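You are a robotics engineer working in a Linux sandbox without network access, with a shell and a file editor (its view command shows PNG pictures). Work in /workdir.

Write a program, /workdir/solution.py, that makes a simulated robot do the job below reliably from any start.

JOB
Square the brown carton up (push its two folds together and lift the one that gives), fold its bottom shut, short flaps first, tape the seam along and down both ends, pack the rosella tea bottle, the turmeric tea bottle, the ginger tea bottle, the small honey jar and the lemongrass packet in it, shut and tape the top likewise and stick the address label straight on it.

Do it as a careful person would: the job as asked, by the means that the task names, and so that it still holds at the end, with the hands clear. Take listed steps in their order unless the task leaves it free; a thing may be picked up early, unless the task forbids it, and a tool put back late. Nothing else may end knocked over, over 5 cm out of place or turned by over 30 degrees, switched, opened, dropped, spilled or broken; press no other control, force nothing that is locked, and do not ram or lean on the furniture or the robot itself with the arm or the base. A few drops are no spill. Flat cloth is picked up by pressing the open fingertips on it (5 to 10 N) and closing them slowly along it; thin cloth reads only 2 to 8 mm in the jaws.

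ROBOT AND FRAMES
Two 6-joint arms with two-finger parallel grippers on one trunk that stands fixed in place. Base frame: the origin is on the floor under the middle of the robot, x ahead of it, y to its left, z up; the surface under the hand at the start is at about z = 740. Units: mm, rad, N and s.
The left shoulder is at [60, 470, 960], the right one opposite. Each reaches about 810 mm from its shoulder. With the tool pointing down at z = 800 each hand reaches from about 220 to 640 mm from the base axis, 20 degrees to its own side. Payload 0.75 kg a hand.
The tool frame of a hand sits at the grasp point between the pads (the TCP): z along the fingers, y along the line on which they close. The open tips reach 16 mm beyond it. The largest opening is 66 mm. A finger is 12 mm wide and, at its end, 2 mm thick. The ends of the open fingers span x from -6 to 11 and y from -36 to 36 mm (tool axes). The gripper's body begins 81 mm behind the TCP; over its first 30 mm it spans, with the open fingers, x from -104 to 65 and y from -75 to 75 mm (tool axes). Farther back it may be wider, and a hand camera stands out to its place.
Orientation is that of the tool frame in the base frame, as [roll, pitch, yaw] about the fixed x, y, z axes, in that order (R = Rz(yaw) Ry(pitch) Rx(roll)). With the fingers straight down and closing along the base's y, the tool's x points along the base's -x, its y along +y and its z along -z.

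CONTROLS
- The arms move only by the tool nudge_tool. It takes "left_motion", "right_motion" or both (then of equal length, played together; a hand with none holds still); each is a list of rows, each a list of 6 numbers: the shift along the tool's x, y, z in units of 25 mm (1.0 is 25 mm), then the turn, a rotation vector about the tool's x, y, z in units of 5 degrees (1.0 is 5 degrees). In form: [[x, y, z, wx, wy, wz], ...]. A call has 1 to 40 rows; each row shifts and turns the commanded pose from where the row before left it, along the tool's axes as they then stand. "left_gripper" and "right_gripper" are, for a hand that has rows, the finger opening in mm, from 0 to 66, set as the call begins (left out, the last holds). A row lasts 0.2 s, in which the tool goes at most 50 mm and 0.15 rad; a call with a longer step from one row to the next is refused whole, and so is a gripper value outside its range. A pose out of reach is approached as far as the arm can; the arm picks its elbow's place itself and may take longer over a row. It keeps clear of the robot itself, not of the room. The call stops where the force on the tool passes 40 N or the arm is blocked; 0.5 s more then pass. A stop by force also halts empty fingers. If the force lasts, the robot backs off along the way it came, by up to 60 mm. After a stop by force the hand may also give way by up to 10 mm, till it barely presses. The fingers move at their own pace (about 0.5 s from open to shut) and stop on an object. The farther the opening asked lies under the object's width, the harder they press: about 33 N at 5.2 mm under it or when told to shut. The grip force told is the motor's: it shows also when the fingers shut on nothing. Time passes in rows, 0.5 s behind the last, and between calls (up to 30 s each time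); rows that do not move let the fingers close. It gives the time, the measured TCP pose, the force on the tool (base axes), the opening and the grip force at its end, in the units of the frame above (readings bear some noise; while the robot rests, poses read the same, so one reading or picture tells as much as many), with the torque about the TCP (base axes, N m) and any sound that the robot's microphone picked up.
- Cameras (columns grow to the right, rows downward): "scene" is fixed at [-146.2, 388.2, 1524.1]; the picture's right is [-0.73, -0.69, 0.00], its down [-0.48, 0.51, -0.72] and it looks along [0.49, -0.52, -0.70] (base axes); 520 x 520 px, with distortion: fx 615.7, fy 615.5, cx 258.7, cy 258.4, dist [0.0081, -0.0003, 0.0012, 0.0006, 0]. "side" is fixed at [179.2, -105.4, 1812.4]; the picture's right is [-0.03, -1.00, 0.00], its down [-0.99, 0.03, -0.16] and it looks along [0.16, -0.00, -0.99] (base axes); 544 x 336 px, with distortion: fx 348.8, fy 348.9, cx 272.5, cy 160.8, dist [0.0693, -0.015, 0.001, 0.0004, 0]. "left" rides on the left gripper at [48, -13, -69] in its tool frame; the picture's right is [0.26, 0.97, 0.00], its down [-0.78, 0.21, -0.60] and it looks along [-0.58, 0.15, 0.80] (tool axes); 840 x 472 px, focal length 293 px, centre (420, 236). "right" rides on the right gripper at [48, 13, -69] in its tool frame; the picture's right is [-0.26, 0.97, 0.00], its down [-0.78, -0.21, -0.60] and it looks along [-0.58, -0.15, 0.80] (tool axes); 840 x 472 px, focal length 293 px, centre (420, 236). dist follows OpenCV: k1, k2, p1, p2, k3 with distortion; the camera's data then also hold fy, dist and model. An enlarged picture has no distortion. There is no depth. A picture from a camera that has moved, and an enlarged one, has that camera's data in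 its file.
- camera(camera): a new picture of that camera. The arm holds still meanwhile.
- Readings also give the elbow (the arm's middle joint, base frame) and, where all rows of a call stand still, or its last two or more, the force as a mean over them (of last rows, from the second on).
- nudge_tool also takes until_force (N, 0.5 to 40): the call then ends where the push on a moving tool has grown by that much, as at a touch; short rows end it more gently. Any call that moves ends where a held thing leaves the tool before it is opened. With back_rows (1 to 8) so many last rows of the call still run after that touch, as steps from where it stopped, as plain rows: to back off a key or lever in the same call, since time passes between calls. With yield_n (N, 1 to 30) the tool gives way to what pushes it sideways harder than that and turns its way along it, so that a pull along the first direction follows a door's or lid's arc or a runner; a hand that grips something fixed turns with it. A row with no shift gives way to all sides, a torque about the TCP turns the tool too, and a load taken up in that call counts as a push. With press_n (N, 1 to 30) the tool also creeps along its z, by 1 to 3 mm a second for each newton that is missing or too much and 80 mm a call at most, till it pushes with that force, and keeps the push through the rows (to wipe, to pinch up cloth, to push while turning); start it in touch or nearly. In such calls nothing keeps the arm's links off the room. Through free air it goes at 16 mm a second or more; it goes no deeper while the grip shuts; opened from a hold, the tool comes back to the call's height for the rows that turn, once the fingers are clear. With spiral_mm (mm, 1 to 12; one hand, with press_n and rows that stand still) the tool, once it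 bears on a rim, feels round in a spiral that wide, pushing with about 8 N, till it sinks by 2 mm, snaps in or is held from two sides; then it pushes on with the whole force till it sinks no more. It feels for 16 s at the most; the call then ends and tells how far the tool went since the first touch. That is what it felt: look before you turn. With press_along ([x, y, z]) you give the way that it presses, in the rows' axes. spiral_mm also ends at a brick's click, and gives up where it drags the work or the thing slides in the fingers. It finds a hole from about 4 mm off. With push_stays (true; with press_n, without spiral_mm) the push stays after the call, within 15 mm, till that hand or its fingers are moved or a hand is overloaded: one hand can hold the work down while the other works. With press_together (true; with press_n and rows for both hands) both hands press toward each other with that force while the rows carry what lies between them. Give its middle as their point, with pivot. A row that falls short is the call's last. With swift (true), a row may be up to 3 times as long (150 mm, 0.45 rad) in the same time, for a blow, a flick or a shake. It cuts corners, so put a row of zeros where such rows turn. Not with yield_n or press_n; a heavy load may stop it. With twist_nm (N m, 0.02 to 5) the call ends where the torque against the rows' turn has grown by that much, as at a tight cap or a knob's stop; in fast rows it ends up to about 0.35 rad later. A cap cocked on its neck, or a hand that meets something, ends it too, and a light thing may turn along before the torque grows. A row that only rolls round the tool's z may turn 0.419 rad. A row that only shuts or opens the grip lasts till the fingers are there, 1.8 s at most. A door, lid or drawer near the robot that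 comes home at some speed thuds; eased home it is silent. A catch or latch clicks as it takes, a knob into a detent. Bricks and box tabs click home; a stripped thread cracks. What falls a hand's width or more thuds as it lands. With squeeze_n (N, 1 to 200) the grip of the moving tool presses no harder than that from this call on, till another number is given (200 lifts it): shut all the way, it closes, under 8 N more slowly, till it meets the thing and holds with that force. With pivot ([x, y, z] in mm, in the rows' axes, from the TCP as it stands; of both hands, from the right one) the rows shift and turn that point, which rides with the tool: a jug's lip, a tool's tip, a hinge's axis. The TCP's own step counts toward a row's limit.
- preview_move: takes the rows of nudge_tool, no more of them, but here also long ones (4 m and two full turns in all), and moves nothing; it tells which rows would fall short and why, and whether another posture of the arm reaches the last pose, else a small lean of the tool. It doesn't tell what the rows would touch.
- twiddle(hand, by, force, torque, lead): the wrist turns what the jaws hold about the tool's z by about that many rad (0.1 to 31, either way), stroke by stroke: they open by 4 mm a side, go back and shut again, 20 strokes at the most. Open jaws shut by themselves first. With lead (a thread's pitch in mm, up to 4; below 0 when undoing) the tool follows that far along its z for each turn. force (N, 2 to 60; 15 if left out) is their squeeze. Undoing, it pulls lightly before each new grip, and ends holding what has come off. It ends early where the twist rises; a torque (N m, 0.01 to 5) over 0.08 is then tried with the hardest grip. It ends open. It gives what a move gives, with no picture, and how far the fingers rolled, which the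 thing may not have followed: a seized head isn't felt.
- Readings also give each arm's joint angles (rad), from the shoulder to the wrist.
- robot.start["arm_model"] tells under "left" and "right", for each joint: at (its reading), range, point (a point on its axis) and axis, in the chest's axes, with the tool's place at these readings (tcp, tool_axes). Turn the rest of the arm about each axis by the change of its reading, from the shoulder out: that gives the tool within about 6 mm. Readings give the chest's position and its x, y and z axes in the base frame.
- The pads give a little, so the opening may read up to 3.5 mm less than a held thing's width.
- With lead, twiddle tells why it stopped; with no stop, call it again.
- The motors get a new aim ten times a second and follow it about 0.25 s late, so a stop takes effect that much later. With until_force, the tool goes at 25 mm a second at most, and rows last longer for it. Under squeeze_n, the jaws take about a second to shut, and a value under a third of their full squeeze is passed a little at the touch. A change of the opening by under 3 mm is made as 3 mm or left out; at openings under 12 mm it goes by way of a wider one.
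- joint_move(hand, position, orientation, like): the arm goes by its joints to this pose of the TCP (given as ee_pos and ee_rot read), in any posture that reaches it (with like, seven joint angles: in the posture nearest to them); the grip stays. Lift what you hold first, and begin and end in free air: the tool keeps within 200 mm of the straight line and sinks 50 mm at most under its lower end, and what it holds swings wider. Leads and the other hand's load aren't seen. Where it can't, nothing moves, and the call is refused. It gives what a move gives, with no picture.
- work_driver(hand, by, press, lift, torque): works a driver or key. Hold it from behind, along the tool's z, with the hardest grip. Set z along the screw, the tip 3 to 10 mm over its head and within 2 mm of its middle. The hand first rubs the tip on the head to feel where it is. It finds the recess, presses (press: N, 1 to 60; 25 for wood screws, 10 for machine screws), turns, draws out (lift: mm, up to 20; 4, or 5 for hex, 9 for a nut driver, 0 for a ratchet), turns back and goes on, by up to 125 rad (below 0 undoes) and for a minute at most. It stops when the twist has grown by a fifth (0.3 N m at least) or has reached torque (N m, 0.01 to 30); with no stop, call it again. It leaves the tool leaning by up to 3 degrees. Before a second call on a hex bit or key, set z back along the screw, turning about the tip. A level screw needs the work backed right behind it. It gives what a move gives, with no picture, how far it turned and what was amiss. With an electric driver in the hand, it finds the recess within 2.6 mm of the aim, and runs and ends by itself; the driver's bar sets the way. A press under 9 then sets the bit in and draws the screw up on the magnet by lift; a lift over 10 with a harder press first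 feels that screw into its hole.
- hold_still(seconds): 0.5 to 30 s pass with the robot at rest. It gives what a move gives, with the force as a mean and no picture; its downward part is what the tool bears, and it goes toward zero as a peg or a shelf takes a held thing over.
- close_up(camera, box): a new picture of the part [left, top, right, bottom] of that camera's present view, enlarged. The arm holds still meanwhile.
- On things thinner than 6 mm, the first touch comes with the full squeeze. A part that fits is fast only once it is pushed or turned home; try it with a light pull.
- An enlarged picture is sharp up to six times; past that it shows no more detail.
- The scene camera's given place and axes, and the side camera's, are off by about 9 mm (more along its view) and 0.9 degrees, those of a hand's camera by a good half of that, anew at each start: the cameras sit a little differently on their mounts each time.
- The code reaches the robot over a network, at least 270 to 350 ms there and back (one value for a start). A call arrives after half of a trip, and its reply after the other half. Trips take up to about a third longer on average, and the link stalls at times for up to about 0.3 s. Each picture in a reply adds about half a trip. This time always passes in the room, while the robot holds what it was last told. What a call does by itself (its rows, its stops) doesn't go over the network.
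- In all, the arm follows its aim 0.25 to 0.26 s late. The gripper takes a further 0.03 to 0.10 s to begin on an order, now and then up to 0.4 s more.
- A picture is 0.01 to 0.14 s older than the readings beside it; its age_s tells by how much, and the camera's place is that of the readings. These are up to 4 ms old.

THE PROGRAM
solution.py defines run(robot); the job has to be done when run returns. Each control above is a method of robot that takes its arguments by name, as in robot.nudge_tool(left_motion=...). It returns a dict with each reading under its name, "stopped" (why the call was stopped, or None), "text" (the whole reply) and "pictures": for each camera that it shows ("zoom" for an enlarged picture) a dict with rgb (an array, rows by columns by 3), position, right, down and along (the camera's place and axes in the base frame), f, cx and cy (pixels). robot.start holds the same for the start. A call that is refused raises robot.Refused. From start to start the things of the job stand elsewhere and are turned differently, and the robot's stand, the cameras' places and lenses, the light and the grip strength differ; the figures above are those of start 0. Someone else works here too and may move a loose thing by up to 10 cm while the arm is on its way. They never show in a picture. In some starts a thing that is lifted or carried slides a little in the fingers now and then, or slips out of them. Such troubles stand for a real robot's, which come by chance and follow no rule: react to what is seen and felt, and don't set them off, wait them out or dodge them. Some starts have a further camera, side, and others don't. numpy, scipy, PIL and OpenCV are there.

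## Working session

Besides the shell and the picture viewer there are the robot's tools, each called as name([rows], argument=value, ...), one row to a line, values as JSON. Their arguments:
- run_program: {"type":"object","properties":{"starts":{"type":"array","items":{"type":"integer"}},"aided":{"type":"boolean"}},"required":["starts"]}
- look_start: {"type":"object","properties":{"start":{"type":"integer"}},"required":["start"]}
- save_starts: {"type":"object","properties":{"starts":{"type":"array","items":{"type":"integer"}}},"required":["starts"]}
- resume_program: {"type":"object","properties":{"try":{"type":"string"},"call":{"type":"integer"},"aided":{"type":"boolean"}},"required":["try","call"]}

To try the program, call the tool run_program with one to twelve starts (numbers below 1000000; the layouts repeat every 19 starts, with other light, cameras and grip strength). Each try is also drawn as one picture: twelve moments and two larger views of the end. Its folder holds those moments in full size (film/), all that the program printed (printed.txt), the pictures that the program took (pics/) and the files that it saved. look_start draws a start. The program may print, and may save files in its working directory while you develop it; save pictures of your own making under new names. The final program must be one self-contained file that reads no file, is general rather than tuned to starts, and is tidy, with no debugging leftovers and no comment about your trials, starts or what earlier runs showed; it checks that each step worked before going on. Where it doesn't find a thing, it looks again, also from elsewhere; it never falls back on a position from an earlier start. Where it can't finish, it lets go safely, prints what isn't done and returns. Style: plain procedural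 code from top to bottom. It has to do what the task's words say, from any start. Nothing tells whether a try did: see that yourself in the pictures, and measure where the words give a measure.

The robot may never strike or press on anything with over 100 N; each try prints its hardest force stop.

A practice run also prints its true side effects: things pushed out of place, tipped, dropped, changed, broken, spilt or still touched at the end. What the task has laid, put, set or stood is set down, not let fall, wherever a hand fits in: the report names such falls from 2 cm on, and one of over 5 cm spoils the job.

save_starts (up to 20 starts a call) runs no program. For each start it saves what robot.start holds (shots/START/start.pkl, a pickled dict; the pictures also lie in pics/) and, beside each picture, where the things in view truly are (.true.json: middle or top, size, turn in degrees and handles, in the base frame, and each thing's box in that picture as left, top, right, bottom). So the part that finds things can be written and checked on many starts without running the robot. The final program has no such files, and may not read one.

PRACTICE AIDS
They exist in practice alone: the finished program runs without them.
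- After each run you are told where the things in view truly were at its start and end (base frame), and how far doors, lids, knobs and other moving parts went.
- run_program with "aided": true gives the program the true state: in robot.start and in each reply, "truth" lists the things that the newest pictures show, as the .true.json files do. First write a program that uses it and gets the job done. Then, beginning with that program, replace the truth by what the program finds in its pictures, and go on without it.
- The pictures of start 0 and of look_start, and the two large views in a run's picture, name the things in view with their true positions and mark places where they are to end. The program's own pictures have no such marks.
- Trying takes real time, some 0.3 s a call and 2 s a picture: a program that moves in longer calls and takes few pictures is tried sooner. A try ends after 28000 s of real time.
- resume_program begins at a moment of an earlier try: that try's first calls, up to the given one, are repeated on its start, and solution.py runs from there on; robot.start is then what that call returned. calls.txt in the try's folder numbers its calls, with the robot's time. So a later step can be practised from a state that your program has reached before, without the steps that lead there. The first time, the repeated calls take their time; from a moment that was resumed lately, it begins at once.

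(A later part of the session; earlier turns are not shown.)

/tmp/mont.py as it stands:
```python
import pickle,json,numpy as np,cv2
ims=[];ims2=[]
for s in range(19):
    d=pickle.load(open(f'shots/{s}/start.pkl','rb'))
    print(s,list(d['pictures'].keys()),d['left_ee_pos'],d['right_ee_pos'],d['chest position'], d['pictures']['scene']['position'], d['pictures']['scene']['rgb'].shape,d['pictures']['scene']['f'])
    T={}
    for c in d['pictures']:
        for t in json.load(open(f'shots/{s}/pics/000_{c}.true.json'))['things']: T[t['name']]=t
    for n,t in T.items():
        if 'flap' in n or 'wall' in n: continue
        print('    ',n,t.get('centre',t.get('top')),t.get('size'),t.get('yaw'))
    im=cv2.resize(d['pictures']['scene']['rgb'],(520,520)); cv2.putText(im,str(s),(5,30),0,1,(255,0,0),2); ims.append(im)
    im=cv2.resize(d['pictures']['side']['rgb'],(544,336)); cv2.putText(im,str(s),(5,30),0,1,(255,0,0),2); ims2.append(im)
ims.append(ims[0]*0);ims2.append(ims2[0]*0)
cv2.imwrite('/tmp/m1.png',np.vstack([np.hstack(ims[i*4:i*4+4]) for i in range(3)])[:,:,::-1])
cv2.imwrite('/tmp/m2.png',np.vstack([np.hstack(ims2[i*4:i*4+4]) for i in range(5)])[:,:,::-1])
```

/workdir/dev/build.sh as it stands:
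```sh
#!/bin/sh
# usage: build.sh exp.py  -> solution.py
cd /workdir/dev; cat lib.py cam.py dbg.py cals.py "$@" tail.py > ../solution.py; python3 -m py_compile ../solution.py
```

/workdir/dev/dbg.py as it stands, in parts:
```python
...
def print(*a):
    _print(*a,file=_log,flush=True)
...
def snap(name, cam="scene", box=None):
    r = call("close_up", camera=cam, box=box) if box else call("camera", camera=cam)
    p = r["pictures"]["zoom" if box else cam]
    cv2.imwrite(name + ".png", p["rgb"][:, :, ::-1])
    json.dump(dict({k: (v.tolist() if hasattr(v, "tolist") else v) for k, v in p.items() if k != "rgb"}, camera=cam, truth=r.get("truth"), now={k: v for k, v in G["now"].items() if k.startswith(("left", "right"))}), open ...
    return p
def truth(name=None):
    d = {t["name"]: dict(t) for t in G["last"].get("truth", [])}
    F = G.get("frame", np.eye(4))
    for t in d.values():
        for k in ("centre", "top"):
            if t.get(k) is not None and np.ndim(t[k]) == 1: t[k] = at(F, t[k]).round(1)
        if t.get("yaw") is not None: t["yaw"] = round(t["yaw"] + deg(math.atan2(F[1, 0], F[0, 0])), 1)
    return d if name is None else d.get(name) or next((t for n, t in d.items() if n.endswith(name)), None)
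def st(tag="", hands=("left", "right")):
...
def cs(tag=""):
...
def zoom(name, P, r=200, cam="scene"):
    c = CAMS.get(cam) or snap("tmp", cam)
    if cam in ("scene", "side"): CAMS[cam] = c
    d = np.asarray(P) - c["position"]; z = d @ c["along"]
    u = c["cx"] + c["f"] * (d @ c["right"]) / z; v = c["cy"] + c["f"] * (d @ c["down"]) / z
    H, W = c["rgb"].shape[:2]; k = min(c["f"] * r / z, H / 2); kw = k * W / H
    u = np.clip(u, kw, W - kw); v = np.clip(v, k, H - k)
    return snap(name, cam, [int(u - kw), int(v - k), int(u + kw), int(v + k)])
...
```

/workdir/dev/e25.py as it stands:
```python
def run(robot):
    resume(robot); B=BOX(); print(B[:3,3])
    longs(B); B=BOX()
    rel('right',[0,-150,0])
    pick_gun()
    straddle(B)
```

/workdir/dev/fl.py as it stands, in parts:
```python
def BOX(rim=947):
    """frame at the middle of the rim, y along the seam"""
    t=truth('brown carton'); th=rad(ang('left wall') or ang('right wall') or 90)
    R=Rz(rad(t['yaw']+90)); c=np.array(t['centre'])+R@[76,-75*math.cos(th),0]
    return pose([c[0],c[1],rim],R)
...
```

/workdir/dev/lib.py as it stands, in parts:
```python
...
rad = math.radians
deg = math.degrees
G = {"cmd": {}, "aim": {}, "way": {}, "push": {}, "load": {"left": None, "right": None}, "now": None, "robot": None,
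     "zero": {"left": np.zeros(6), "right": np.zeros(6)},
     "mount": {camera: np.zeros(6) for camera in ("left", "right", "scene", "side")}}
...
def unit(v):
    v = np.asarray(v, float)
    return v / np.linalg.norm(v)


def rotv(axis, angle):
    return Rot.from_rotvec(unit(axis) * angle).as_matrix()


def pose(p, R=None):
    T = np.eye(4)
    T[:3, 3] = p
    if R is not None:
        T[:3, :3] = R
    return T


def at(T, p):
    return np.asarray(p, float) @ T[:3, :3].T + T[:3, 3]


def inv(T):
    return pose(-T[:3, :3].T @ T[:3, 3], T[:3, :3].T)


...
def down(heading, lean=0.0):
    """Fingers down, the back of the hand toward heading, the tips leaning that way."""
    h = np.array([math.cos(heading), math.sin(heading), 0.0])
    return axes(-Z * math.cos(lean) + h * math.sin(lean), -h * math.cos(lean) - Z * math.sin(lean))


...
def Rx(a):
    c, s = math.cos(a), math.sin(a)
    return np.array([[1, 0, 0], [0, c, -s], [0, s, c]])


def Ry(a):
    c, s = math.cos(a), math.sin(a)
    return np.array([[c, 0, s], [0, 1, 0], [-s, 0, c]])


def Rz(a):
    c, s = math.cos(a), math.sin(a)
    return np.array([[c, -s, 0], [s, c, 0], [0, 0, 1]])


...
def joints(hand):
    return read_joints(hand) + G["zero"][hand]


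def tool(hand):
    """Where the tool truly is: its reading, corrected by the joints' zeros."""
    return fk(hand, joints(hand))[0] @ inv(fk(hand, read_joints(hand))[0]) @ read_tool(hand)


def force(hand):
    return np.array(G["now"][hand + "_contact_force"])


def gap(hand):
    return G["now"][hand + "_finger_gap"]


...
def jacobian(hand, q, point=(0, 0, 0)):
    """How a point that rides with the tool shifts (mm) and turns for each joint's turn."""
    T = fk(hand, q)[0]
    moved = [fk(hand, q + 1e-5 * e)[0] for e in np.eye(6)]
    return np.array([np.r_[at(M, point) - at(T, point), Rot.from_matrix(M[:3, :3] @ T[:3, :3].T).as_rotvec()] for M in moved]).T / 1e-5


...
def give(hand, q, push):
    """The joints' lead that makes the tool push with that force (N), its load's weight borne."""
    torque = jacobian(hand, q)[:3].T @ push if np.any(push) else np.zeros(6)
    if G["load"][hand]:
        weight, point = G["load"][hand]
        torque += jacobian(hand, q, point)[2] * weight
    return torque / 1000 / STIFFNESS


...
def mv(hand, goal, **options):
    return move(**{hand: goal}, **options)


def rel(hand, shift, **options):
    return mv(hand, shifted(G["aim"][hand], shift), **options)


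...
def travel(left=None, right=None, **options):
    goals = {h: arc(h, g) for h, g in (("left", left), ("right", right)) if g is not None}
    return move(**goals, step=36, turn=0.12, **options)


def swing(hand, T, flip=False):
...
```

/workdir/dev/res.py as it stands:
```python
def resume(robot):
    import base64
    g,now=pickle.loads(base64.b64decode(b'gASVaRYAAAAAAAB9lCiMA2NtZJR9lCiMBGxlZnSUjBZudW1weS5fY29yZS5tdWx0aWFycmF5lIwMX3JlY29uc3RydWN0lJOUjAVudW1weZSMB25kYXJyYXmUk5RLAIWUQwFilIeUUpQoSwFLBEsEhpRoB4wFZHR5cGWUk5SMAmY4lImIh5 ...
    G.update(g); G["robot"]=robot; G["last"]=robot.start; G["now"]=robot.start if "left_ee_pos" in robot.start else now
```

```bash
cd /workdir/dev && cat > gun.py <<'E'
NOSE=np.array([153.5,-17,-29.]); ROLLER=np.array([141.5,-50.5,0])
def gunK():
    """true gun frame (x handle->nose, y away from travel) from truth + closing axis"""
    g=truth('tape gun'); y=-tool('right')[:3,1]
    h=at(G['frame'],g['handles'][0]); x=np.array(g['centre'])-h; x=unit(x-(x@y)*y)
    return pose(g['centre'],np.column_stack([x,y,np.cross(x,y)]))
def inhand(tag=''):
    if not truth('tape gun'): return print(tag,'gun unseen')
    D=inv(gunK())@tool('right'); print(tag,'tcp in gun',D[:3,3],'beta %.1f'%deg(math.atan2(-D[2,2],D[0,2])),'roller',at(gunK(),ROLLER)); return D
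def pick_gun(beta=50,gx=-64,home=(400,-450)):
    travel(right=pose([380,-470,950],down(0)),grip=66); snap('tmp','right')
    g=truth('tape gun'); yaw=rad(g['yaw'])
    K=pose(g['centre'],Rz(yaw)); R=down(yaw+math.pi); p=at(K,[gx,-17,-4])
    swing('right',pose(p+[0,0,70],R)); mv('right',pose(p,R),step=10); st('at',['right'])
    rel('right',[0,0,0],grip=0,rest=4); st('grip',['right'])
    nose=at(K,NOSE); ax=K[:3,1]
    def T(a,turn=0,up=0):
        q=nose+rotv(ax,rad(a))@(p-nose); q[:2]=p[:2]+(np.array(home)-p[:2])*min(1,a/62)
        return pose(q+[0,0,up],Rz(turn)@rotv(ax,rad(max(0,a-90+beta)))@R)
    for A in ((10,20,30,90-beta),(50,62)):
        mv('right',[T(a) for a in A],step=12); snap('tmp','right'); st(A[-1],['right']); inhand()
    G['load']['right']=(4.5,Ry(rad(beta))@[0,0,85])
    turn=(rad(240)-yaw)%(2*math.pi)
    if joints('right')[5]*SIGN6>0: turn-=2*math.pi
    mv('right',[T(64,0,30)]+[T(64+26*k/8,turn*k/8,30+8*k) for k in range(1,9)],step=20); snap('tmp','right'); st('up',['right']); G['D']=inhand()
    zoom('zg',at(tool('right'),[50,0,50]),200); snap('g1','right')
SIGN6=-1
E
./build.sh common.py sq.py st.py fl.py gun.py res.py e25.py && ./dry.py 46 14 94; tail -22 /tmp/dry/log.txt | cut -c1-150
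```

```text
dry: calls 23 time 267 | last: z8 C=[ 291 -192  881] -30.1/90 bb=-1.4 fb=-1.4 lb=98.7 lw=87.4 rb=99.3 rw=87.4
 C=[ 291 -192  881] -30.1/90 bb=-1.4 fb=-1.4 lb=98.7 lw=87.4 rb=99.3 rw=87.4
z6 C=[ 291 -192  881] -30.1/90 bb=-1.4 fb=-1.4 lb=98.7 lw=87.4 rb=99.3 rw=87.4
l45 t=227 |l [ 350  -83 1022] e=[-0.1  2.8 24.1] F=[  4 -14   3] g=0 |r [ 306 -172 1005] e=[-0.2 -1.5  6.6] F=[ 1  2 -4] g=0
 C=[ 291 -192  881] -30.1/90 bb=-1.4 fb=-1.4 lb=98.7 lw=87.4 rb=99.3 rw=87.4
z7 C=[ 291 -192  881] -30.1/90 bb=-1.4 fb=-1.4 lb=98.7 lw=87.4 rb=99.3 rw=87.4
at t=239 |r [ 323 -501  766] e=[ 1.3 -0.6  0.8] F=[ 1  2 -4] g=66
grip t=241 |r [ 323 -501  766] e=[ 1.3 -0.6  0.8] F=[ 1  2 -4] g=0
40 t=245 |r [ 377 -467  909] e=[ 4.8  1.2 10. ] F=[ 1  2 -4] g=0
 tcp in gun [ -3.2   4.9 140. ] beta 88.3 roller [ 529.8 -494.3  769.3]
62 t=247 |r [ 403 -449  948] e=[3.  0.7 4.4] F=[ 1  2 -4] g=0
 tcp in gun [ 25.6  16.8 179.2] beta 111.3 roller [ 529.8 -494.1  769.3]
up t=258 |r [ 403 -451 1062] e=[ 3.2 -0.7 10.7] F=[ 1  2 -4] g=0
 tcp in gun [  22.6   16.3 -293.4] beta -38.0 roller [ 408.6 -323.6  764.7]
hold40 t=262 |l [ 310 -112 1000] e=[-1.4 -0.2 -1.4] F=[  4 -14   3] g=66
 C=[ 291 -192  881] -30.1/90 bb=-1.4 fb=-1.4 lb=98.7 lw=87.4 rb=99.3 rw=87.4
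hold20 t=264 |l [ 309 -109  963] e=[ -2.5   2.5 -18.5] F=[  4 -14   3] g=66
 C=[ 291 -192  881] -30.1/90 bb=-1.4 fb=-1.4 lb=98.7 lw=87.4 rb=99.3 rw=87.4
hold4 t=266 |l [ 308 -106  934] e=[ -3.9   5.7 -32. ] F=[  4 -14   3] g=66
 C=[ 291 -192  881] -30.1/90 bb=-1.4 fb=-1.4 lb=98.7 lw=87.4 rb=99.3 rw=87.4
hold2 t=267 |l [ 307 -104  923] e=[ -4.8   7.8 -41. ] F=[  4 -14   3] g=66
 C=[ 291 -192  881] -30.1/90 bb=-1.4 fb=-1.4 lb=98.7 lw=87.4 rb=99.3 rw=87.4
z8 C=[ 291 -192  881] -30.1/90 bb=-1.4 fb=-1.4 lb=98.7 lw=87.4 rb=99.3 rw=87.4
```

resume_program(try="046_start14", call=94, aided=true)

```text
start 14: the program ran to its end; ended at 272 s after 34 calls; force stops 0; side effects: order carton back bottom is still touched; order carton front bottom is still touched; order gun is still touched; picture: runs/047_start14/film.png
truly, at the start (base frame, mm): brown carton middle [363.0, -75.0, 742.0], turned -90.0 degrees; rosella tea bottle middle [421.0, 278.0, 795.0], turned 113.0 degrees; brown carton inside top [303.0, -75.0, 818.0], turned -90.0 degrees; turmeric tea bottle middle [247.0, 180.0, 795.0], turned -92.0 degrees; ginger tea bottle middle [251.0, 255.0, 795.0], turned -106.0 degrees; small honey jar middle [316.0, 140.0, 772.0], turned 88.0 degrees; lemongrass packet middle [334.0, 259.0, 770.0], turned 87.0 degrees; address label middle [478.0, 175.0, 815.0], turned -90.0 degrees; brown carton left wall middle [363.0, -40.0, 748.0], turned to 2.0 degrees (shut 90.0, open 0.0); brown carton left bottom flap middle [263.0, -40.0, 748.0], turned to 0.0 degrees (shut 90.0, open 0.0); brown carton front bottom flap middle [259.0, -75.0, 742.0], turned to 0.0 degrees (shut 90.0, open 0.0); brown carton left top flap middle [463.0, -40.0, 748.0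], turned to 0.0 degrees (shut 90.0, open 0.0); brown carton front top flap middle [467.0, -75.0, 742.0], turned to 0.0 degrees (shut 90.0, open 0.0); brown carton back wall middle [363.0, -225.0, 751.0], turned to 178.0 degrees (shut 90.0, open 0.0); brown carton back bottom flap middle [259.0, -225.0, 751.0], turned to 0.0 degrees (shut 90.0, open 0.0); brown carton back top flap middle [467.0, -225.0, 751.0], turned to 0.0 degrees (shut 90.0, open 0.0)
truly, at the end (base frame, mm): brown carton middle [287.0, -187.0, 881.0], turned -33.0 degrees; rosella tea bottle middle [421.0, 278.0, 795.0], turned 113.0 degrees; brown carton inside top [328.0, -123.0, 941.0], turned -33.0 degrees; turmeric tea bottle middle [247.0, 180.0, 795.0], turned -92.0 degrees; ginger tea bottle middle [251.0, 255.0, 795.0], turned -106.0 degrees; small honey jar middle [316.0, 140.0, 772.0], turned 88.0 degrees; lemongrass packet middle [334.0, 259.0, 770.0], turned 87.0 degrees; address label middle [478.0, 175.0, 815.0], turned -90.0 degrees; brown carton left bottom flap middle [268.0, -86.0, 942.0], turned to 91.1 degrees (shut 90.0, open 0.0); brown carton front bottom flap middle [307.0, -155.0, 947.0], turned to 90.3 degrees (shut 90.0, open 0.0); brown carton back bottom flap middle [355.0, -94.0, 947.0], turned to 90.4 degrees (shut 90.0, open 0.0); blue tape gun middle [405.0, -464.0, 987.0], turned 100.0 degrees; brown carton right bottom flap middle [394.0, -163.0, 942.0], turned to 92.3 degrees (shut 90.0, open 0.0); brown carton left wall middle [237.0, -64.0, 881.0], turned to 87.4 degrees (shut 90.0, open 0.0); brown carton back wall middle [375.0, -62.0, 881.0], turned to 92.6 degrees (shut 90.0, open 0.0); brown carton right wall middle [425.0, -185.0, 881.0], turned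 to 87.4 degrees (shut 90.0, open 0.0)
truly, parts that move: brown carton left wall turns from 90 (shut) to 0 (open) degrees: 2 at the start, 2 to 87.6 on the way, 87.4 at the end; brown carton left bottom flap turns from 90 (shut) to 0 (open) degrees: 0 at the start, 0 to 152 on the way, 91.1 at the end; brown carton front bottom flap turns from 90 (shut) to 0 (open) degrees: 0 at the start, -1.4 to 90.5 on the way, 90.3 at the end; brown carton left top flap turns from 90 (shut) to 0 (open) degrees: 0 at the start, 0 to 0 on the way, -0 at the end; brown carton front top flap turns from 90 (shut) to 0 (open) degrees: 0 at the start, -0.9 to 0.9 on the way, 0.9 at the end; brown carton back wall turns from 90 (shut) to 0 (open) degrees: 178 at the start, 92.4 to 178 on the way, 92.6 at the end; brown carton back bottom flap turns from 90 (shut) to 0 (open) degrees: 0 at the start, -1.4 to 90.6 on the way, 90.4 at the end; brown carton back top flap turns from 90 (shut) to 0 (open) degrees: 0 at the start, 0 to 4.6 on the way, 1.1 at the end
```

```bash
cd /workdir/dev && ./log | cut -c1-170 && ./mont.py -c 3 -w 420 'z*' g1
```

```text
## /workdir/runs/047_start14
[332.2 -128.6 947.]
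l0 t=215 |l [383 -27 1014] e=[-0.8 0.3 1.9] F=[1 -2 3] g=0 |r [271 -230 1009] e=[-1.4 -1.1 -3.2] F=[1 -1 3] g=0
 C=[291 -192 881] -30.1/90 bb=-1.4 fb=-1.4 ft=0.9 lb=98.7 lw=87.4 rb=99.3 rw=87.4
l0 t=217 |l [371 -49 1012] e=[0.3 0.5 -0.2] F=[-5 10 -2] g=0 |r [285 -207 1010] e=[-0.8 -0.5 -1.3] F=[-3 -4 -2] g=0
 C=[291 -192 881] -30.1/90 bb=0.1 fb=-1.4 ft=0.9 lb=98.7 lw=87.4 rb=99.3 rw=87.4
l20 t=219 |l [372 -60 1009] e=[13. 8.3 -0.3] F=[-4 15 0] g=0 |r [295 -190 1006] e=[-1.7 -2.2 -3.3] F=[-7 -10 0] g=0
 C=[294 -188 881] -32.1/90 bb=12.7 fb=13.7 ft=0.7 lb=98.7 lw=87.4 rb=99.1 rw=87.4
l45 t=221 |l [363 -78 996] e=[13.7 7.8 -1.6] F=[-1 13 4] g=0 |r [305 -174 994] e=[-1.3 -2.7 -4.2] F=[-7 -10 3] g=0
 C=[298 -183 881] -33.1/90 bb=45.6 fb=34.6 lb=98.6 lw=87.4 rb=98.9 rw=87.4
z5 C=[298 -183 881] -33.1/90 bb=46.7 fb=34.8 lb=98.6 lw=87.4 rb=98.9 rw=87.4
l75 t=224 |l [356 -90 971] e=[13.8 7.8 -4.4] F=[4 2 8] g=0 |r [314 -161 976] e=[0.2 -2.5 0.3] F=[0 -4 12] g=0
 C=[298 -182 881] -33.1/90 bb=83.8 bt=4.6 fb=73 lb=98.6 lw=87.4 rb=98.9 rw=87.4
l90 t=225 |l [357 -92 965] e=[15.3 7.7 3.2] F=[0 8 16] g=0 |r [316 -158 966] e=[0.9 -2.1 4.2] F=[-6 -8 19] g=0
 C=[298 -181 881] -33.1/90 bb=90.5 fb=90.5 ft=-0.9 lb=98.6 lw=87.4 rb=98.9 rw=87.4
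z6 C=[298 -181 881] -33.1/90 bb=90.6 fb=90.5 ft=-0.9 lb=98.6 lw=87.4 rb=98.9 rw=87.4
l45 t=228 |l [352 -85 999] e=[1.9 0.5 1.] F=[6 -12 0] g=0 |r [304 -173 997] e=[-2.6 -2.3 -0.9] F=[4 5 0] g=0
 C=[293 -186 881] -32.1/90 bb=50 fb=47.5 ft=0.9 lb=91.1 lw=87.6 rb=92.3 rw=87.6
z7 C=[293 -186 881] -32.1/90 bb=47.9 fb=47.5 ft=0.9 lb=91.1 lw=87.6 rb=92.3 rw=87.6
at t=241 |r [322 -501 767] e=[0.6 -0.7 1.5] F=[1 0 2] g=66
grip t=244 |r [322 -501 766] e=[-0. -0.8 0.6] F=[-1 -1 5] g=22
40 t=248 |r [368 -467 896] e=[-3.7 0.6 -3.] F=[2 -1 -9] g=22
 tcp in gun [-69.3 -15.4 -11.] beta 50.8 roller [541.1 -469.9 769.5]
62 t=250 |r [399 -450 942] e=[-1.2 0.4 -2.] F=[-8 -1 -5] g=22
 tcp in gun [-67.6 -17. -10.8] beta 48.8 roller [505.7 -463.4 759.2]
up t=261 |r [399 -450 1052] e=[-0.9 0.4 0.8] F=[-6 3 -6] g=22
 tcp in gun [-66.2 -20.2 -5.5] beta 48.8 roller [371.5 -436.6 844.6]
hold40 t=266 |l [316 -108 1001] e=[-0.1 -1.1 -0.7] F=[1 -2 7] g=66
 C=[293 -186 881] -32.1/90 bb=54.4 fb=55 lb=91.1 lw=87.6 rb=92.3 rw=87.6
hold20 t=268 |l [313 -108 974] e=[-3.6 -1.7 -7.8] F=[1 -5 11] g=66
 C=[295 -184 881] -32.1/90 bb=81.1 fb=79.6 lb=91.1 lw=87.5 rb=92.3 rw=87.5
hold4 t=270 |l [311 -111 965] e=[-5.2 -4. -0.5] F=[1 -5 24] g=65
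 C=[292 -187 881] -32.1/90 bb=90.4 fb=90.3 lb=91.1 lw=87.5 rb=92.3 rw=87.5
hold2 t=271 |l [310 -112 965] e=[-5.9 -5.5 1.4] F=[0 -7 30] g=66
 C=[292 -188 881] -32.1/90 bb=90.4 fb=90.3 lb=91.1 lw=87.5 rb=92.3 rw=87.5
z8 C=[292 -188 881] -32.1/90 bb=90.4 fb=90.3 lb=91.1 lw=87.4 rb=92.3 rw=87.4
['/workdir/runs/047_start14'] 6
```

View /tmp/a.png

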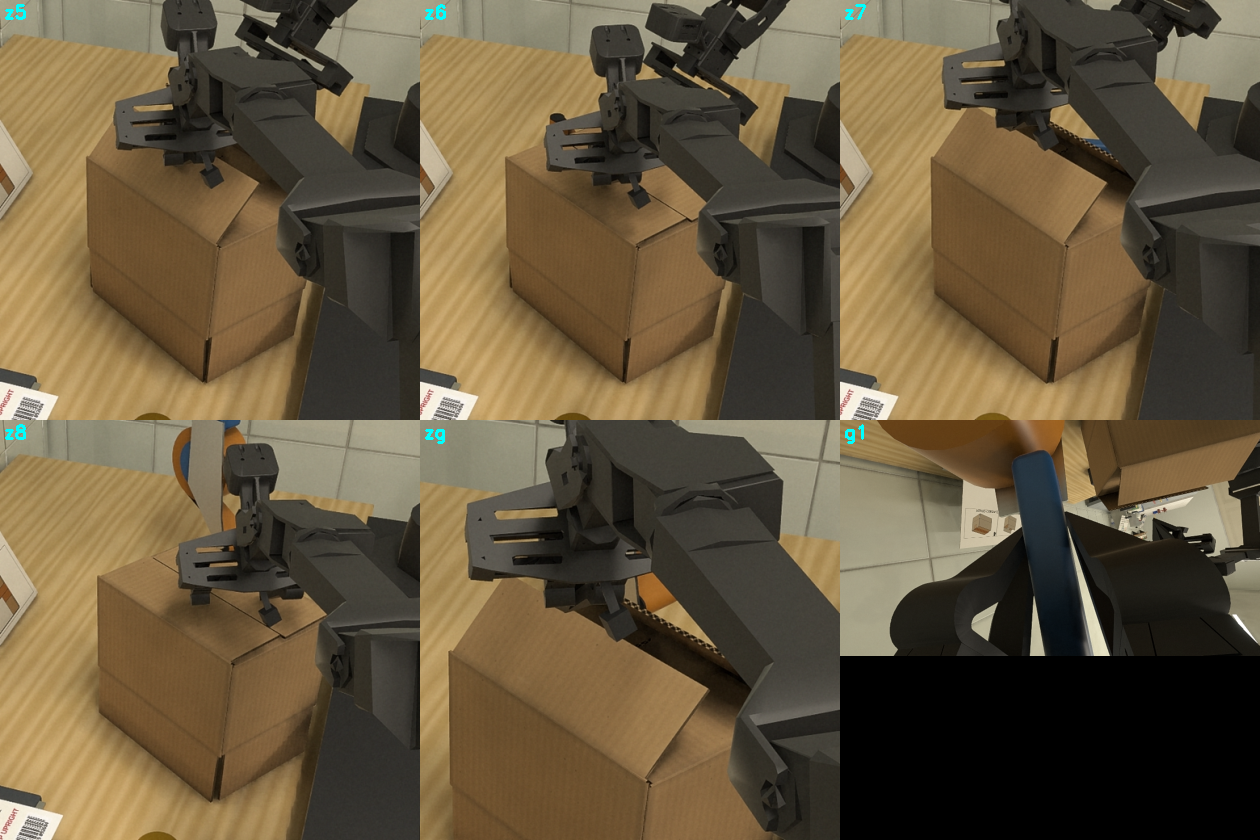

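```bash
cd /workdir/dev
python3 - <<'E'
s=open('lib.py').read()
s=s.replace("torque = jacobian(hand, q)[:3].T @ push if np.any(push) else np.zeros(6)","torque = jacobian(hand, q, G[\"point\"][hand])[:3].T @ push if np.any(push) else np.zeros(6)")
s=s.replace('"zero": {"left"','"point": {"left": np.zeros(3), "right": np.zeros(3)},\n     "zero": {"left"')
open('lib.py','w').write(s)
E
cat >> gun.py <<'E'
def gun_at(B,y,z,psi,x=0):
    K=B@pose([x,y,z],Rx(-rad(psi))@np.column_stack([-Z,-Y,-X]))@pose(-ROLLER)
    return K@G['D']
SEEN=set()
def rs(B,tag):
    snap('tmp','right'); s=f"{tag} F={(B[:3,:3].T@force('right')).round()} g={gap('right'):.0f}"
    if truth('tape gun'):
        K=inv(B)@gunK(); s+=f" roller={at(K,ROLLER)} psi={deg(math.atan2(-K[1,0],-K[2,0])):.0f} side={deg(math.asin(K[0,0])):.1f}"
    s+=f" e={B[:3,:3].T@(at(tool('right'),G['point']['right'])-at(G['aim']['right'],G['point']['right']))}"
    now=G['now']
    for k in now:
        if not k.startswith(("left","right","chest")) and k not in("text","time_s","truth","pictures") and now[k]: s+=f" <{k}: {str(now[k])[:150]}>"
    print(s); snap('tmp','side'); cs()
    for n,t in truth().items():
        if 'tape' in n and 'gun' not in n: print('   ',t)
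def roll(B,ws,F=(0,0),tag='',**k):
    mv('right',[gun_at(B,*w) for w in ws],push=B[:3,:3]@[0,F[0],F[1]],**{'step':6,**k}); rs(B,f'{ws[-1]}')
E
cat > e27.py <<'E'
def run(robot):
    resume(robot); snap('tmp','side'); B=BOX(); print(B[:3,3])
    G['D'][1,3]=-17; G['point']['right']=at(inv(G['D']),ROLLER)
    travel(right=gun_at(B,-170,-50,-5)); rs(B,'near'); G['D']=inhand(); G['point']['right']=at(inv(G['D']),ROLLER)
    roll(B,[(-135,-55,-5)])
    roll(B,[(-125.5,-55,-5)],step=4)
    roll(B,[(-125.5,-55,-5)],(5,0),rest=3); zoom('z1',at(B,[0,-110,0]),150)
    roll(B,[(-125.5,-25,-5)],(5,0))
    roll(B,[(-125.5,2,-5)],(5,0))
    roll(B,[(-122,10.5,-3)],(3,-3),step=3)
    roll(B,[(-113.5,14,0),(-100,14,0)],(0,-8),step=4)
    roll(B,[(-70,14,0)],(0,-10)); zoom('z2',at(B,[0,-80,0]),130); zoom('z3',at(B,[0,-80,0]),130,'side')
E
./mkres.py 47 14 128 && ./build.sh common.py sq.py st.py fl.py gun.py res.py e27.py && ./dry.py 47 14 128
```

```text
/workdir/runs/047_start14 calls 128 rec 34 index 33 close_up
dry: calls 1 time 274 | last: ["mv('right',[gun_at(B,*w) for w in ws],push=B[:3,:3]@[0,F[0],F[1]],**{'step':6,**k}); rs(B,f'{ws[-1]}')", 'return move(**{hand: goal}, **options)', 'raise Trouble(f"the {h} hand cannot reach {np.round(poses[h][-1][:3, 3])}")', '<run_path>.Trouble: the right hand cannot reach [ 619.   -3. 1155.]'] None
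```

```bash
cd /workdir/dev && cat >> gun.py <<'E'
def regauge():
    snap('tmp','right'); D=inhand()
    if D is not None and np.linalg.norm(D[:3,3]-G['D'][:3,3])<30: G['D']=D
    G['point']['right']=at(inv(G['D']),ROLLER)
E
sed -i "s/G\['D'\]=inhand(); G\['point'\]\['right'\]=at(inv(G\['D'\]),ROLLER)/regauge()/" e27.py && ./build.sh common.py sq.py st.py fl.py gun.py res.py e27.py && ./dry.py 47 14 128
```

```text
dry: calls 9 time 291 | last:  C=[ 292 -188  881] -32.1/90 bb=90.4 bt=1.1 fb=90.3 ft=0.9 lb=91.1 lw=87.4 rb=92.3 rw=87.4
```

resume_program(try="047_start14", call=128, aided=true)

```text
start 14: the program ran to its end; ended at 304 s after 34 calls; force stops 0; side effects: order carton back bottom is still touched; order carton front bottom is still touched; order gun is still touched; picture: runs/048_start14/film.png
truly, at the start (base frame, mm): brown carton middle [363.0, -75.0, 742.0], turned -90.0 degrees; rosella tea bottle middle [421.0, 278.0, 795.0], turned 113.0 degrees; brown carton inside top [303.0, -75.0, 818.0], turned -90.0 degrees; turmeric tea bottle middle [247.0, 180.0, 795.0], turned -92.0 degrees; ginger tea bottle middle [251.0, 255.0, 795.0], turned -106.0 degrees; small honey jar middle [316.0, 140.0, 772.0], turned 88.0 degrees; lemongrass packet middle [334.0, 259.0, 770.0], turned 87.0 degrees; address label middle [478.0, 175.0, 815.0], turned -90.0 degrees; brown carton left wall middle [363.0, -40.0, 748.0], turned to 2.0 degrees (shut 90.0, open 0.0); brown carton left bottom flap middle [263.0, -40.0, 748.0], turned to 0.0 degrees (shut 90.0, open 0.0); brown carton front bottom flap middle [259.0, -75.0, 742.0], turned to 0.0 degrees (shut 90.0, open 0.0); brown carton left top flap middle [463.0, -40.0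, 748.0], turned to 0.0 degrees (shut 90.0, open 0.0); brown carton front top flap middle [467.0, -75.0, 742.0], turned to 0.0 degrees (shut 90.0, open 0.0); brown carton back wall middle [363.0, -225.0, 751.0], turned to 178.0 degrees (shut 90.0, open 0.0); brown carton back bottom flap middle [259.0, -225.0, 751.0], turned to 0.0 degrees (shut 90.0, open 0.0); brown carton back top flap middle [467.0, -225.0, 751.0], turned to 0.0 degrees (shut 90.0, open 0.0)
truly, at the end (base frame, mm): brown carton middle [287.0, -187.0, 881.0], turned -33.0 degrees; rosella tea bottle middle [421.0, 278.0, 795.0], turned 113.0 degrees; brown carton inside top [328.0, -123.0, 941.0], turned -33.0 degrees; turmeric tea bottle middle [247.0, 180.0, 795.0], turned -92.0 degrees; ginger tea bottle middle [251.0, 255.0, 795.0], turned -106.0 degrees; small honey jar middle [316.0, 140.0, 772.0], turned 88.0 degrees; lemongrass packet middle [334.0, 259.0, 770.0], turned 87.0 degrees; address label middle [478.0, 175.0, 815.0], turned -90.0 degrees; brown carton left bottom flap middle [268.0, -86.0, 942.0], turned to 91.1 degrees (shut 90.0, open 0.0); brown carton front bottom flap middle [307.0, -155.0, 947.0], turned to 90.3 degrees (shut 90.0, open 0.0); brown carton back bottom flap middle [355.0, -94.0, 947.0], turned to 90.4 degrees (shut 90.0, open 0.0); blue tape gun middle [456.0, -215.0, 1087.0], turned -39.0 degrees; brown carton right bottom flap middle [394.0, -164.0, 942.0], turned to 92.3 degrees (shut 90.0, open 0.0); brown carton left wall middle [237.0, -64.0, 881.0], turned to 87.4 degrees (shut 90.0, open 0.0); brown carton back wall middle [375.0, -62.0, 881.0], turned to 92.6 degrees (shut 90.0, open 0.0); brown carton right wall middle [425.0, -185.0, 881.0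], turned to 87.4 degrees (shut 90.0, open 0.0)
truly, parts that move: brown carton left wall turns from 90 (shut) to 0 (open) degrees: 2 at the start, 2 to 87.6 on the way, 87.4 at the end; brown carton left bottom flap turns from 90 (shut) to 0 (open) degrees: 0 at the start, 0 to 98.7 on the way, 91.1 at the end; brown carton front bottom flap turns from 90 (shut) to 0 (open) degrees: 0 at the start, -1.4 to 90.5 on the way, 90.3 at the end; brown carton left top flap turns from 90 (shut) to 0 (open) degrees: 0 at the start, 0 to 0 on the way, -0 at the end; brown carton front top flap turns from 90 (shut) to 0 (open) degrees: 0 at the start, -0.9 to 0.9 on the way, 0.9 at the end; brown carton back wall turns from 90 (shut) to 0 (open) degrees: 178 at the start, 92.4 to 178 on the way, 92.6 at the end; brown carton back bottom flap turns from 90 (shut) to 0 (open) degrees: 0 at the start, -1.4 to 90.6 on the way, 90.4 at the end; brown carton back top flap turns from 90 (shut) to 0 (open) degrees: 0 at the start, 0 to 4.6 on the way, 1.1 at the end
```

```bash
cd /workdir/dev && ./log | cut -c1-250 && ./mont.py -c 3 -w 480 'z*'
```

```text
## /workdir/runs/048_start14
[335.4 -126. 947.]
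near F=[-6. 5. -6.] g=22 roller=[0.7 -167.8 -45.9] psi=-5 side=0.3 e=[0.8 1.6 3.9]
 C=[292 -188 881] -32.1/90 bb=90.4 fb=90.3 lb=91.1 lw=87.4 rb=92.3 rw=87.4
 tcp in gun [-66. -17. -5.4] beta 49.4 roller [477.2 -216.7 901.1]
(-135, -55, -5) F=[8. -7. -3.] g=22 roller=[1. -132. -53.4] psi=-5 side=0.3 e=[-0.6 2.1 0.6]
 C=[292 -188 881] -32.1/90 bb=90.4 fb=90.3 lb=91.1 lw=87.4 rb=92.3 rw=87.4
(-125.5, -55, -5) F=[7. -7. -2.] g=22 roller=[1. -127.4 -53.7] psi=-5 side=0.7 e=[-1.1 -1.7 0.5]
 C=[292 -188 881] -32.1/90 bb=90.4 fb=90.3 lb=91.1 lw=87.4 rb=92.3 rw=87.4
(-125.5, -55, -5) F=[5. -9. -4.] g=22 roller=[1.1 -123.7 -54.3] psi=-5 side=0.5 e=[-0.6 2.7 0.8] <heard: rip>
 C=[292 -188 881] -32.1/90 bb=90.4 fb=90.3 lb=91.1 lw=87.4 rb=92.3 rw=87.4
(-125.5, -25, -5) F=[3. -6. -9.] g=22 roller=[3.7 -121.8 -23.9] psi=-6 side=0.8 e=[0.2 5.5 0.5] <heard: rip>
 C=[292 -188 881] -32.1/90 bb=90.4 fb=90.3 lb=91.1 lw=87.4 rb=92.3 rw=87.4
(-125.5, 2, -5) F=[-5. -1. -6.] g=22 roller=[4.4 -118.6 5.6] psi=-6 side=1.1 e=[2.6 7.8 2.6] <heard: rip>
 C=[292 -188 881] -32.1/90 bb=90.4 fb=90.3 lb=91.1 lw=87.4 rb=92.3 rw=87.4
(-122, 10.5, -3) F=[7. -8. -1.] g=22 roller=[3.3 -115.3 10.6] psi=-4 side=0.4 e=[2.3 8.6 -0.6]
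 C=[292 -188 881] -32.1/90 bb=90.4 fb=90.3 lb=91.1 lw=87.4 rb=92.3 rw=87.4
(-100, 14, 0) F=[8. -9. -1.] g=22 roller=[-9.8 -123.3 -2.7] psi=3 side=-1.1 e=[-12. -22.6 -17.1]
 C=[292 -188 881] -32.1/90 bb=90.4 fb=90.3 lb=91.1 lw=87.4 rb=92.3 rw=87.4
(-70, 14, 0) F=[7. -11. -0.] g=22 roller=[-12.2 -116.4 -5.5] psi=5 side=-1.1 e=[-16. -42.3 -20.1] <heard: rip>
 C=[292 -188 881] -32.1/90 bb=90.4 fb=90.3 lb=91.1 lw=87.4 rb=92.3 rw=87.4
['/workdir/runs/048_start14'] 3
```

View /tmp/a.png

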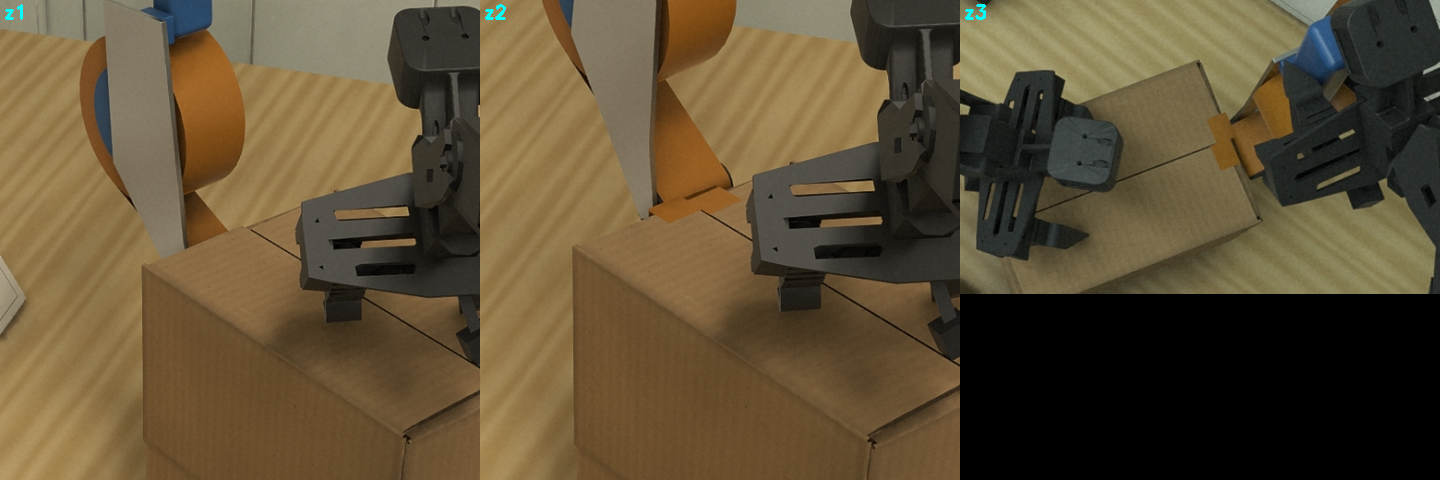

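```bash
cd /workdir/dev
cat >> gun.py <<'E'
def side_hold(B,y=-10,F=12):
    R=B[:3,:3]@down(rad(200),rad(40))
    def T(z): return pose(at(B,[52,y,z])-R@[4,0,16],R)
    rel('left',[0,0,0],rest=2); rel('left',[0,20,35],step=10); snap('tmp','side'); cs('left off')
    mv('left',T(30),grip=0); mv('left',T(2),step=5); mv('left',T(2),push=[0,0,-F],rest=3); st('side',['left'])
E
cat > e27.py <<'E'
def run(robot):
    resume(robot); snap('tmp','side'); B=BOX(); print(B[:3,3])
    G['D'][1,3]=-17; G['point']['right']=at(inv(G['D']),ROLLER)
    travel(right=gun_at(B,-170,-50,-5)); regauge()
    roll(B,[(-135,-55,-5),(-125.5,-55,-5)],step=4)
    roll(B,[(-125.5,-55,-5)],(4,0),rest=3)
    roll(B,[(-125.5,2,-5),(-122,12,-4),(-113.5,15,-2),(-95,15,0)],(4,0),step=5)
    roll(B,[(-90,14,0)],(3,-8),rest=2)
    roll(B,[(-65,14,0)],(3,-10)); zoom('z1',at(B,[0,-80,0]),130)
    side_hold(B)
    roll(B,[(20,14,0)],(3,-10)); zoom('z2',at(B,[0,0,0]),150,'side')
    roll(B,[(95,14,0)],(3,-10))
    roll(B,[(105,14,25)],(2,-4))
    roll(B,[(115,15,45),(124,11,45),(128,0,45),(127,-12,45)],(0,-1),step=4); zoom('z3',at(B,[0,100,0]),150)
    roll(B,[(125.5,-18,45)],(-4,-2),rest=2)
    roll(B,[(125.5,-58,45)],(-4,-2)); zoom('z4',at(B,[0,100,-20]),150)
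    roll(B,[(125.5,-58,36)],(-4,-2),turn=0.03)
    roll(B,[(125.5,-58,28)],(-4,-2),turn=0.03); zoom('z5',at(B,[0,100,-20]),150)
    roll(B,[(150,-58,28)],(0,0)); zoom('z6',at(B,[0,100,-20]),150)
E
./build.sh common.py sq.py st.py fl.py gun.py res.py e27.py && ./dry.py 47 14 128
```

```text
dry: calls 20 time 328 | last:  C=[ 292 -188  881] -32.1/90 bb=90.4 bt=1.1 fb=90.3 ft=0.9 lb=91.1 lw=87.4 rb=92.3 rw=87.4
```

resume_program(try="047_start14", call=128, aided=true)

```text
start 14: the program ran to its end; ended at 348 s after 59 calls; force stops 0; side effects: order carton back bottom is still touched; order gun is still touched; picture: runs/049_start14/film.png
truly, at the start (base frame, mm): brown carton middle [363.0, -75.0, 742.0], turned -90.0 degrees; rosella tea bottle middle [421.0, 278.0, 795.0], turned 113.0 degrees; brown carton inside top [303.0, -75.0, 818.0], turned -90.0 degrees; turmeric tea bottle middle [247.0, 180.0, 795.0], turned -92.0 degrees; ginger tea bottle middle [251.0, 255.0, 795.0], turned -106.0 degrees; small honey jar middle [316.0, 140.0, 772.0], turned 88.0 degrees; lemongrass packet middle [334.0, 259.0, 770.0], turned 87.0 degrees; address label middle [478.0, 175.0, 815.0], turned -90.0 degrees; brown carton left wall middle [363.0, -40.0, 748.0], turned to 2.0 degrees (shut 90.0, open 0.0); brown carton left bottom flap middle [263.0, -40.0, 748.0], turned to 0.0 degrees (shut 90.0, open 0.0); brown carton front bottom flap middle [259.0, -75.0, 742.0], turned to 0.0 degrees (shut 90.0, open 0.0); brown carton left top flap middle [463.0, -40.0, 748.0], turned to 0.0 degrees (shut 90.0, open 0.0); brown carton front top flap middle [467.0, -75.0, 742.0], turned to 0.0 degrees (shut 90.0, open 0.0); brown carton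 back wall middle [363.0, -225.0, 751.0], turned to 178.0 degrees (shut 90.0, open 0.0); brown carton back bottom flap middle [259.0, -225.0, 751.0], turned to 0.0 degrees (shut 90.0, open 0.0); brown carton back top flap middle [467.0, -225.0, 751.0], turned to 0.0 degrees (shut 90.0, open 0.0)
truly, at the end (base frame, mm): brown carton middle [287.0, -187.0, 881.0], turned -33.0 degrees; rosella tea bottle middle [421.0, 278.0, 795.0], turned 113.0 degrees; brown carton inside top [329.0, -123.0, 941.0], turned -33.0 degrees; turmeric tea bottle middle [247.0, 180.0, 795.0], turned -92.0 degrees; ginger tea bottle middle [251.0, 255.0, 795.0], turned -106.0 degrees; small honey jar middle [316.0, 140.0, 772.0], turned 88.0 degrees; lemongrass packet middle [334.0, 259.0, 770.0], turned 87.0 degrees; address label middle [478.0, 175.0, 815.0], turned -90.0 degrees; brown carton back bottom flap middle [355.0, -94.0, 947.0], turned to 90.4 degrees (shut 90.0, open 0.0); brown carton back wall middle [376.0, -62.0, 881.0], turned to 92.6 degrees (shut 90.0, open 0.0); brown carton right bottom flap middle [394.0, -163.0, 942.0], turned to 92.3 degrees (shut 90.0, open 0.0); blue tape gun middle [181.0, -38.0, 1038.0], turned -37.0 degrees; brown carton front bottom flap middle [308.0, -155.0, 947.0], turned to 90.3 degrees (shut 90.0, open 0.0); brown carton left bottom flap middle [269.0, -86.0, 942.0], turned to 91.1 degrees (shut 90.0, open 0.0); brown carton right wall middle [425.0, -185.0, 881.0], turned to 87.4 degrees (shut 90.0, open 0.0); brown carton left wall middle [238.0, -64.0, 881.0], turned to 87.4 degrees (shut 90.0, open 0.0)
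truly, parts that move: brown carton left wall turns from 90 (shut) to 0 (open) degrees: 2 at the start, 2 to 87.4 on the way, 87.4 at the end; brown carton left bottom flap turns from 90 (shut) to 0 (open) degrees: 0 at the start, 0 to 91.1 on the way, 91.1 at the end; brown carton front bottom flap turns from 90 (shut) to 0 (open) degrees: 0 at the start, 0 to 90.4 on the way, 90.3 at the end; brown carton left top flap turns from 90 (shut) to 0 (open) degrees: 0 at the start, 0 to 0 on the way, -0 at the end; brown carton front top flap turns from 90 (shut) to 0 (open) degrees: 0 at the start, 0 to 0 on the way, 0 at the end; brown carton back wall turns from 90 (shut) to 0 (open) degrees: 178 at the start, 92.6 to 178 on the way, 92.6 at the end; brown carton back bottom flap turns from 90 (shut) to 0 (open) degrees: 0 at the start, 0 to 90.4 on the way, 90.4 at the end; brown carton back top flap turns from 90 (shut) to 0 (open) degrees: 0 at the start, -0.9 to 0.5 on the way, -0.9 at the end
```

```bash
cd /workdir/dev && ./log | cut -c1-250 && ./mont.py -c 3 -w 450 'z*'
```

```text
## /workdir/runs/049_start14
[335.4 -126. 947.]
 tcp in gun [-65.5 -16.9 -5.] beta 49.2 roller [477. -216.6 901.2]
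(-125.5, -55, -5) F=[8. -7. -3.] g=22 roller=[-0.5 -126.7 -54.8] psi=-5 side=0.3 e=[-0.9 -2. -0.2]
 C=[292 -188 881] -32.1/90 bb=90.4 fb=90.3 lb=91.1 lw=87.4 rb=92.3 rw=87.4
(-125.5, -55, -5) F=[4. -7. -5.] g=22 roller=[-1. -124.6 -55.2] psi=-5 side=0.2 e=[-1.8 1.9 -0.6]
 C=[292 -188 881] -32.1/90 bb=90.4 fb=90.3 lb=91.1 lw=87.4 rb=92.3 rw=87.4
(-95, 15, 0) F=[8. -6. -0.] g=22 roller=[4.1 -66.7 16.3] psi=-4 side=0.4 e=[5.3 28.9 1.9]
 C=[292 -188 881] -32.1/90 bb=90.4 fb=90.3 lb=91.1 lw=87.4 rb=92.3
(-90, 14, 0) F=[7. -4. 6.] g=22 roller=[3.6 -67.4 13.3] psi=-3 side=0.7 e=[3.3 22.9 -0.] <heard: rip>
 C=[292 -189 881] -32.1/90 bb=90.4 fb=90.4 lb=91.1 lw=87.4 rb=92.3
(-65, 14, 0) F=[5. -5. 9.] g=22 roller=[-0.6 -48.1 12.7] psi=-2 side=0.2 e=[1.1 16.2 -0.4] <heard: rip>
 C=[292 -189 881] -32.1/90 bb=90.4 fb=90.4 lb=91.1 lw=87.4 rb=92.3
left off C=[293 -187 881] -32.1/90 bb=90.3 fb=90.3 lb=91.1 lw=87.4 rb=92.3
side t=306 |l [376 -80 965] e=[2.9 -0.1 1.5] F=[5 -5 25] g=0
(20, 14, 0) F=[4. -2. 8.] g=22 roller=[-3.9 34.2 12.4] psi=-2 side=-0.2 e=[-0.5 13.7 -0.8] <heard: rip, rip>
 C=[292 -188 881] -32.1/90 bb=90.4 bt=-0.9 fb=90.3 lb=91.1 lw=87.4 rb=92.3
(95, 14, 0) F=[1. -1. 4.] g=22 roller=[-7.6 116.6 10.1] psi=-3 side=-0.6 e=[-3.5 21.2 -3.7] <heard: rip, rip>
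 C=[292 -188 881] -32.1/90 bb=90.4 fb=90.3 lb=91.1 lw=87.4 rb=92.3 rw=87.4
(105, 14, 25) F=[-4. -3. -6.] g=22 roller=[-12.3 123.8 4.9] psi=22 side=-1.1 e=[-4.9 19.6 -8.8]
 C=[292 -188 881] -32.1/90 bb=90.4 fb=90.3 lb=91.1 lw=87.4 rb=92.3 rw=87.4
(127, -12, 45) F=[-0. 1. -2.] g=22 roller=[-9.5 130.1 -16.9] psi=44 side=-0.8 e=[-1.5 3.9 -4.1]
 C=[292 -188 881] -32.1/90 bb=90.4 fb=90.3 lb=91.1 lw=87.4 rb=92.3 rw=87.4
(125.5, -18, 45) F=[-1. 2. -2.] g=22 roller=[-10. 124.4 -23.3] psi=44 side=-1.1 e=[-0.9 -0.5 -4.7]
 C=[292 -188 881] -32.1/90 bb=90.4 fb=90.3 lb=91.1 lw=87.4 rb=92.3 rw=87.4
(125.5, -58, 45) F=[-1. 3. 0.] g=22 roller=[-11.8 123.4 -63.1] psi=45 side=-1.6 e=[-2.2 -1.9 -3.3]
 C=[292 -188 881] -32.1/90 bb=90.4 fb=90.3 lb=91.1 lw=87.4 rb=92.3 rw=87.4
(125.5, -58, 36) F=[6. 11. -3.] g=22 roller=[-11.7 128.5 -60.] psi=36 side=-1.2 e=[-0.1 2.4 -0.9] <heard: snap>
 C=[292 -188 881] -32.1/90 bb=90.4 fb=90.3 lb=91.1 lw=87.4 rb=92.3 rw=87.4
(125.5, -58, 28) F=[7. 10. 1.] g=22 roller=[-12.6 136. -57.7] psi=28 side=-1.5 e=[2.1 9.1 2.2]
 C=[292 -188 881] -32.1/90 bb=90.4 fb=90.3 lb=91.1 lw=87.4 rb=92.3 rw=87.4
(150, -58, 28) F=[-6. -6. -8.] g=22 roller=[-12.7 152.8 -57.8] psi=28 side=-1.7 e=[0.4 0.9 1.4]
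 C=[292 -188 881] -32.1/90 bb=90.4 fb=90.3 lb=91.1 lw=87.4 rb=92.3 rw=87.4
['/workdir/runs/049_start14'] 6
```

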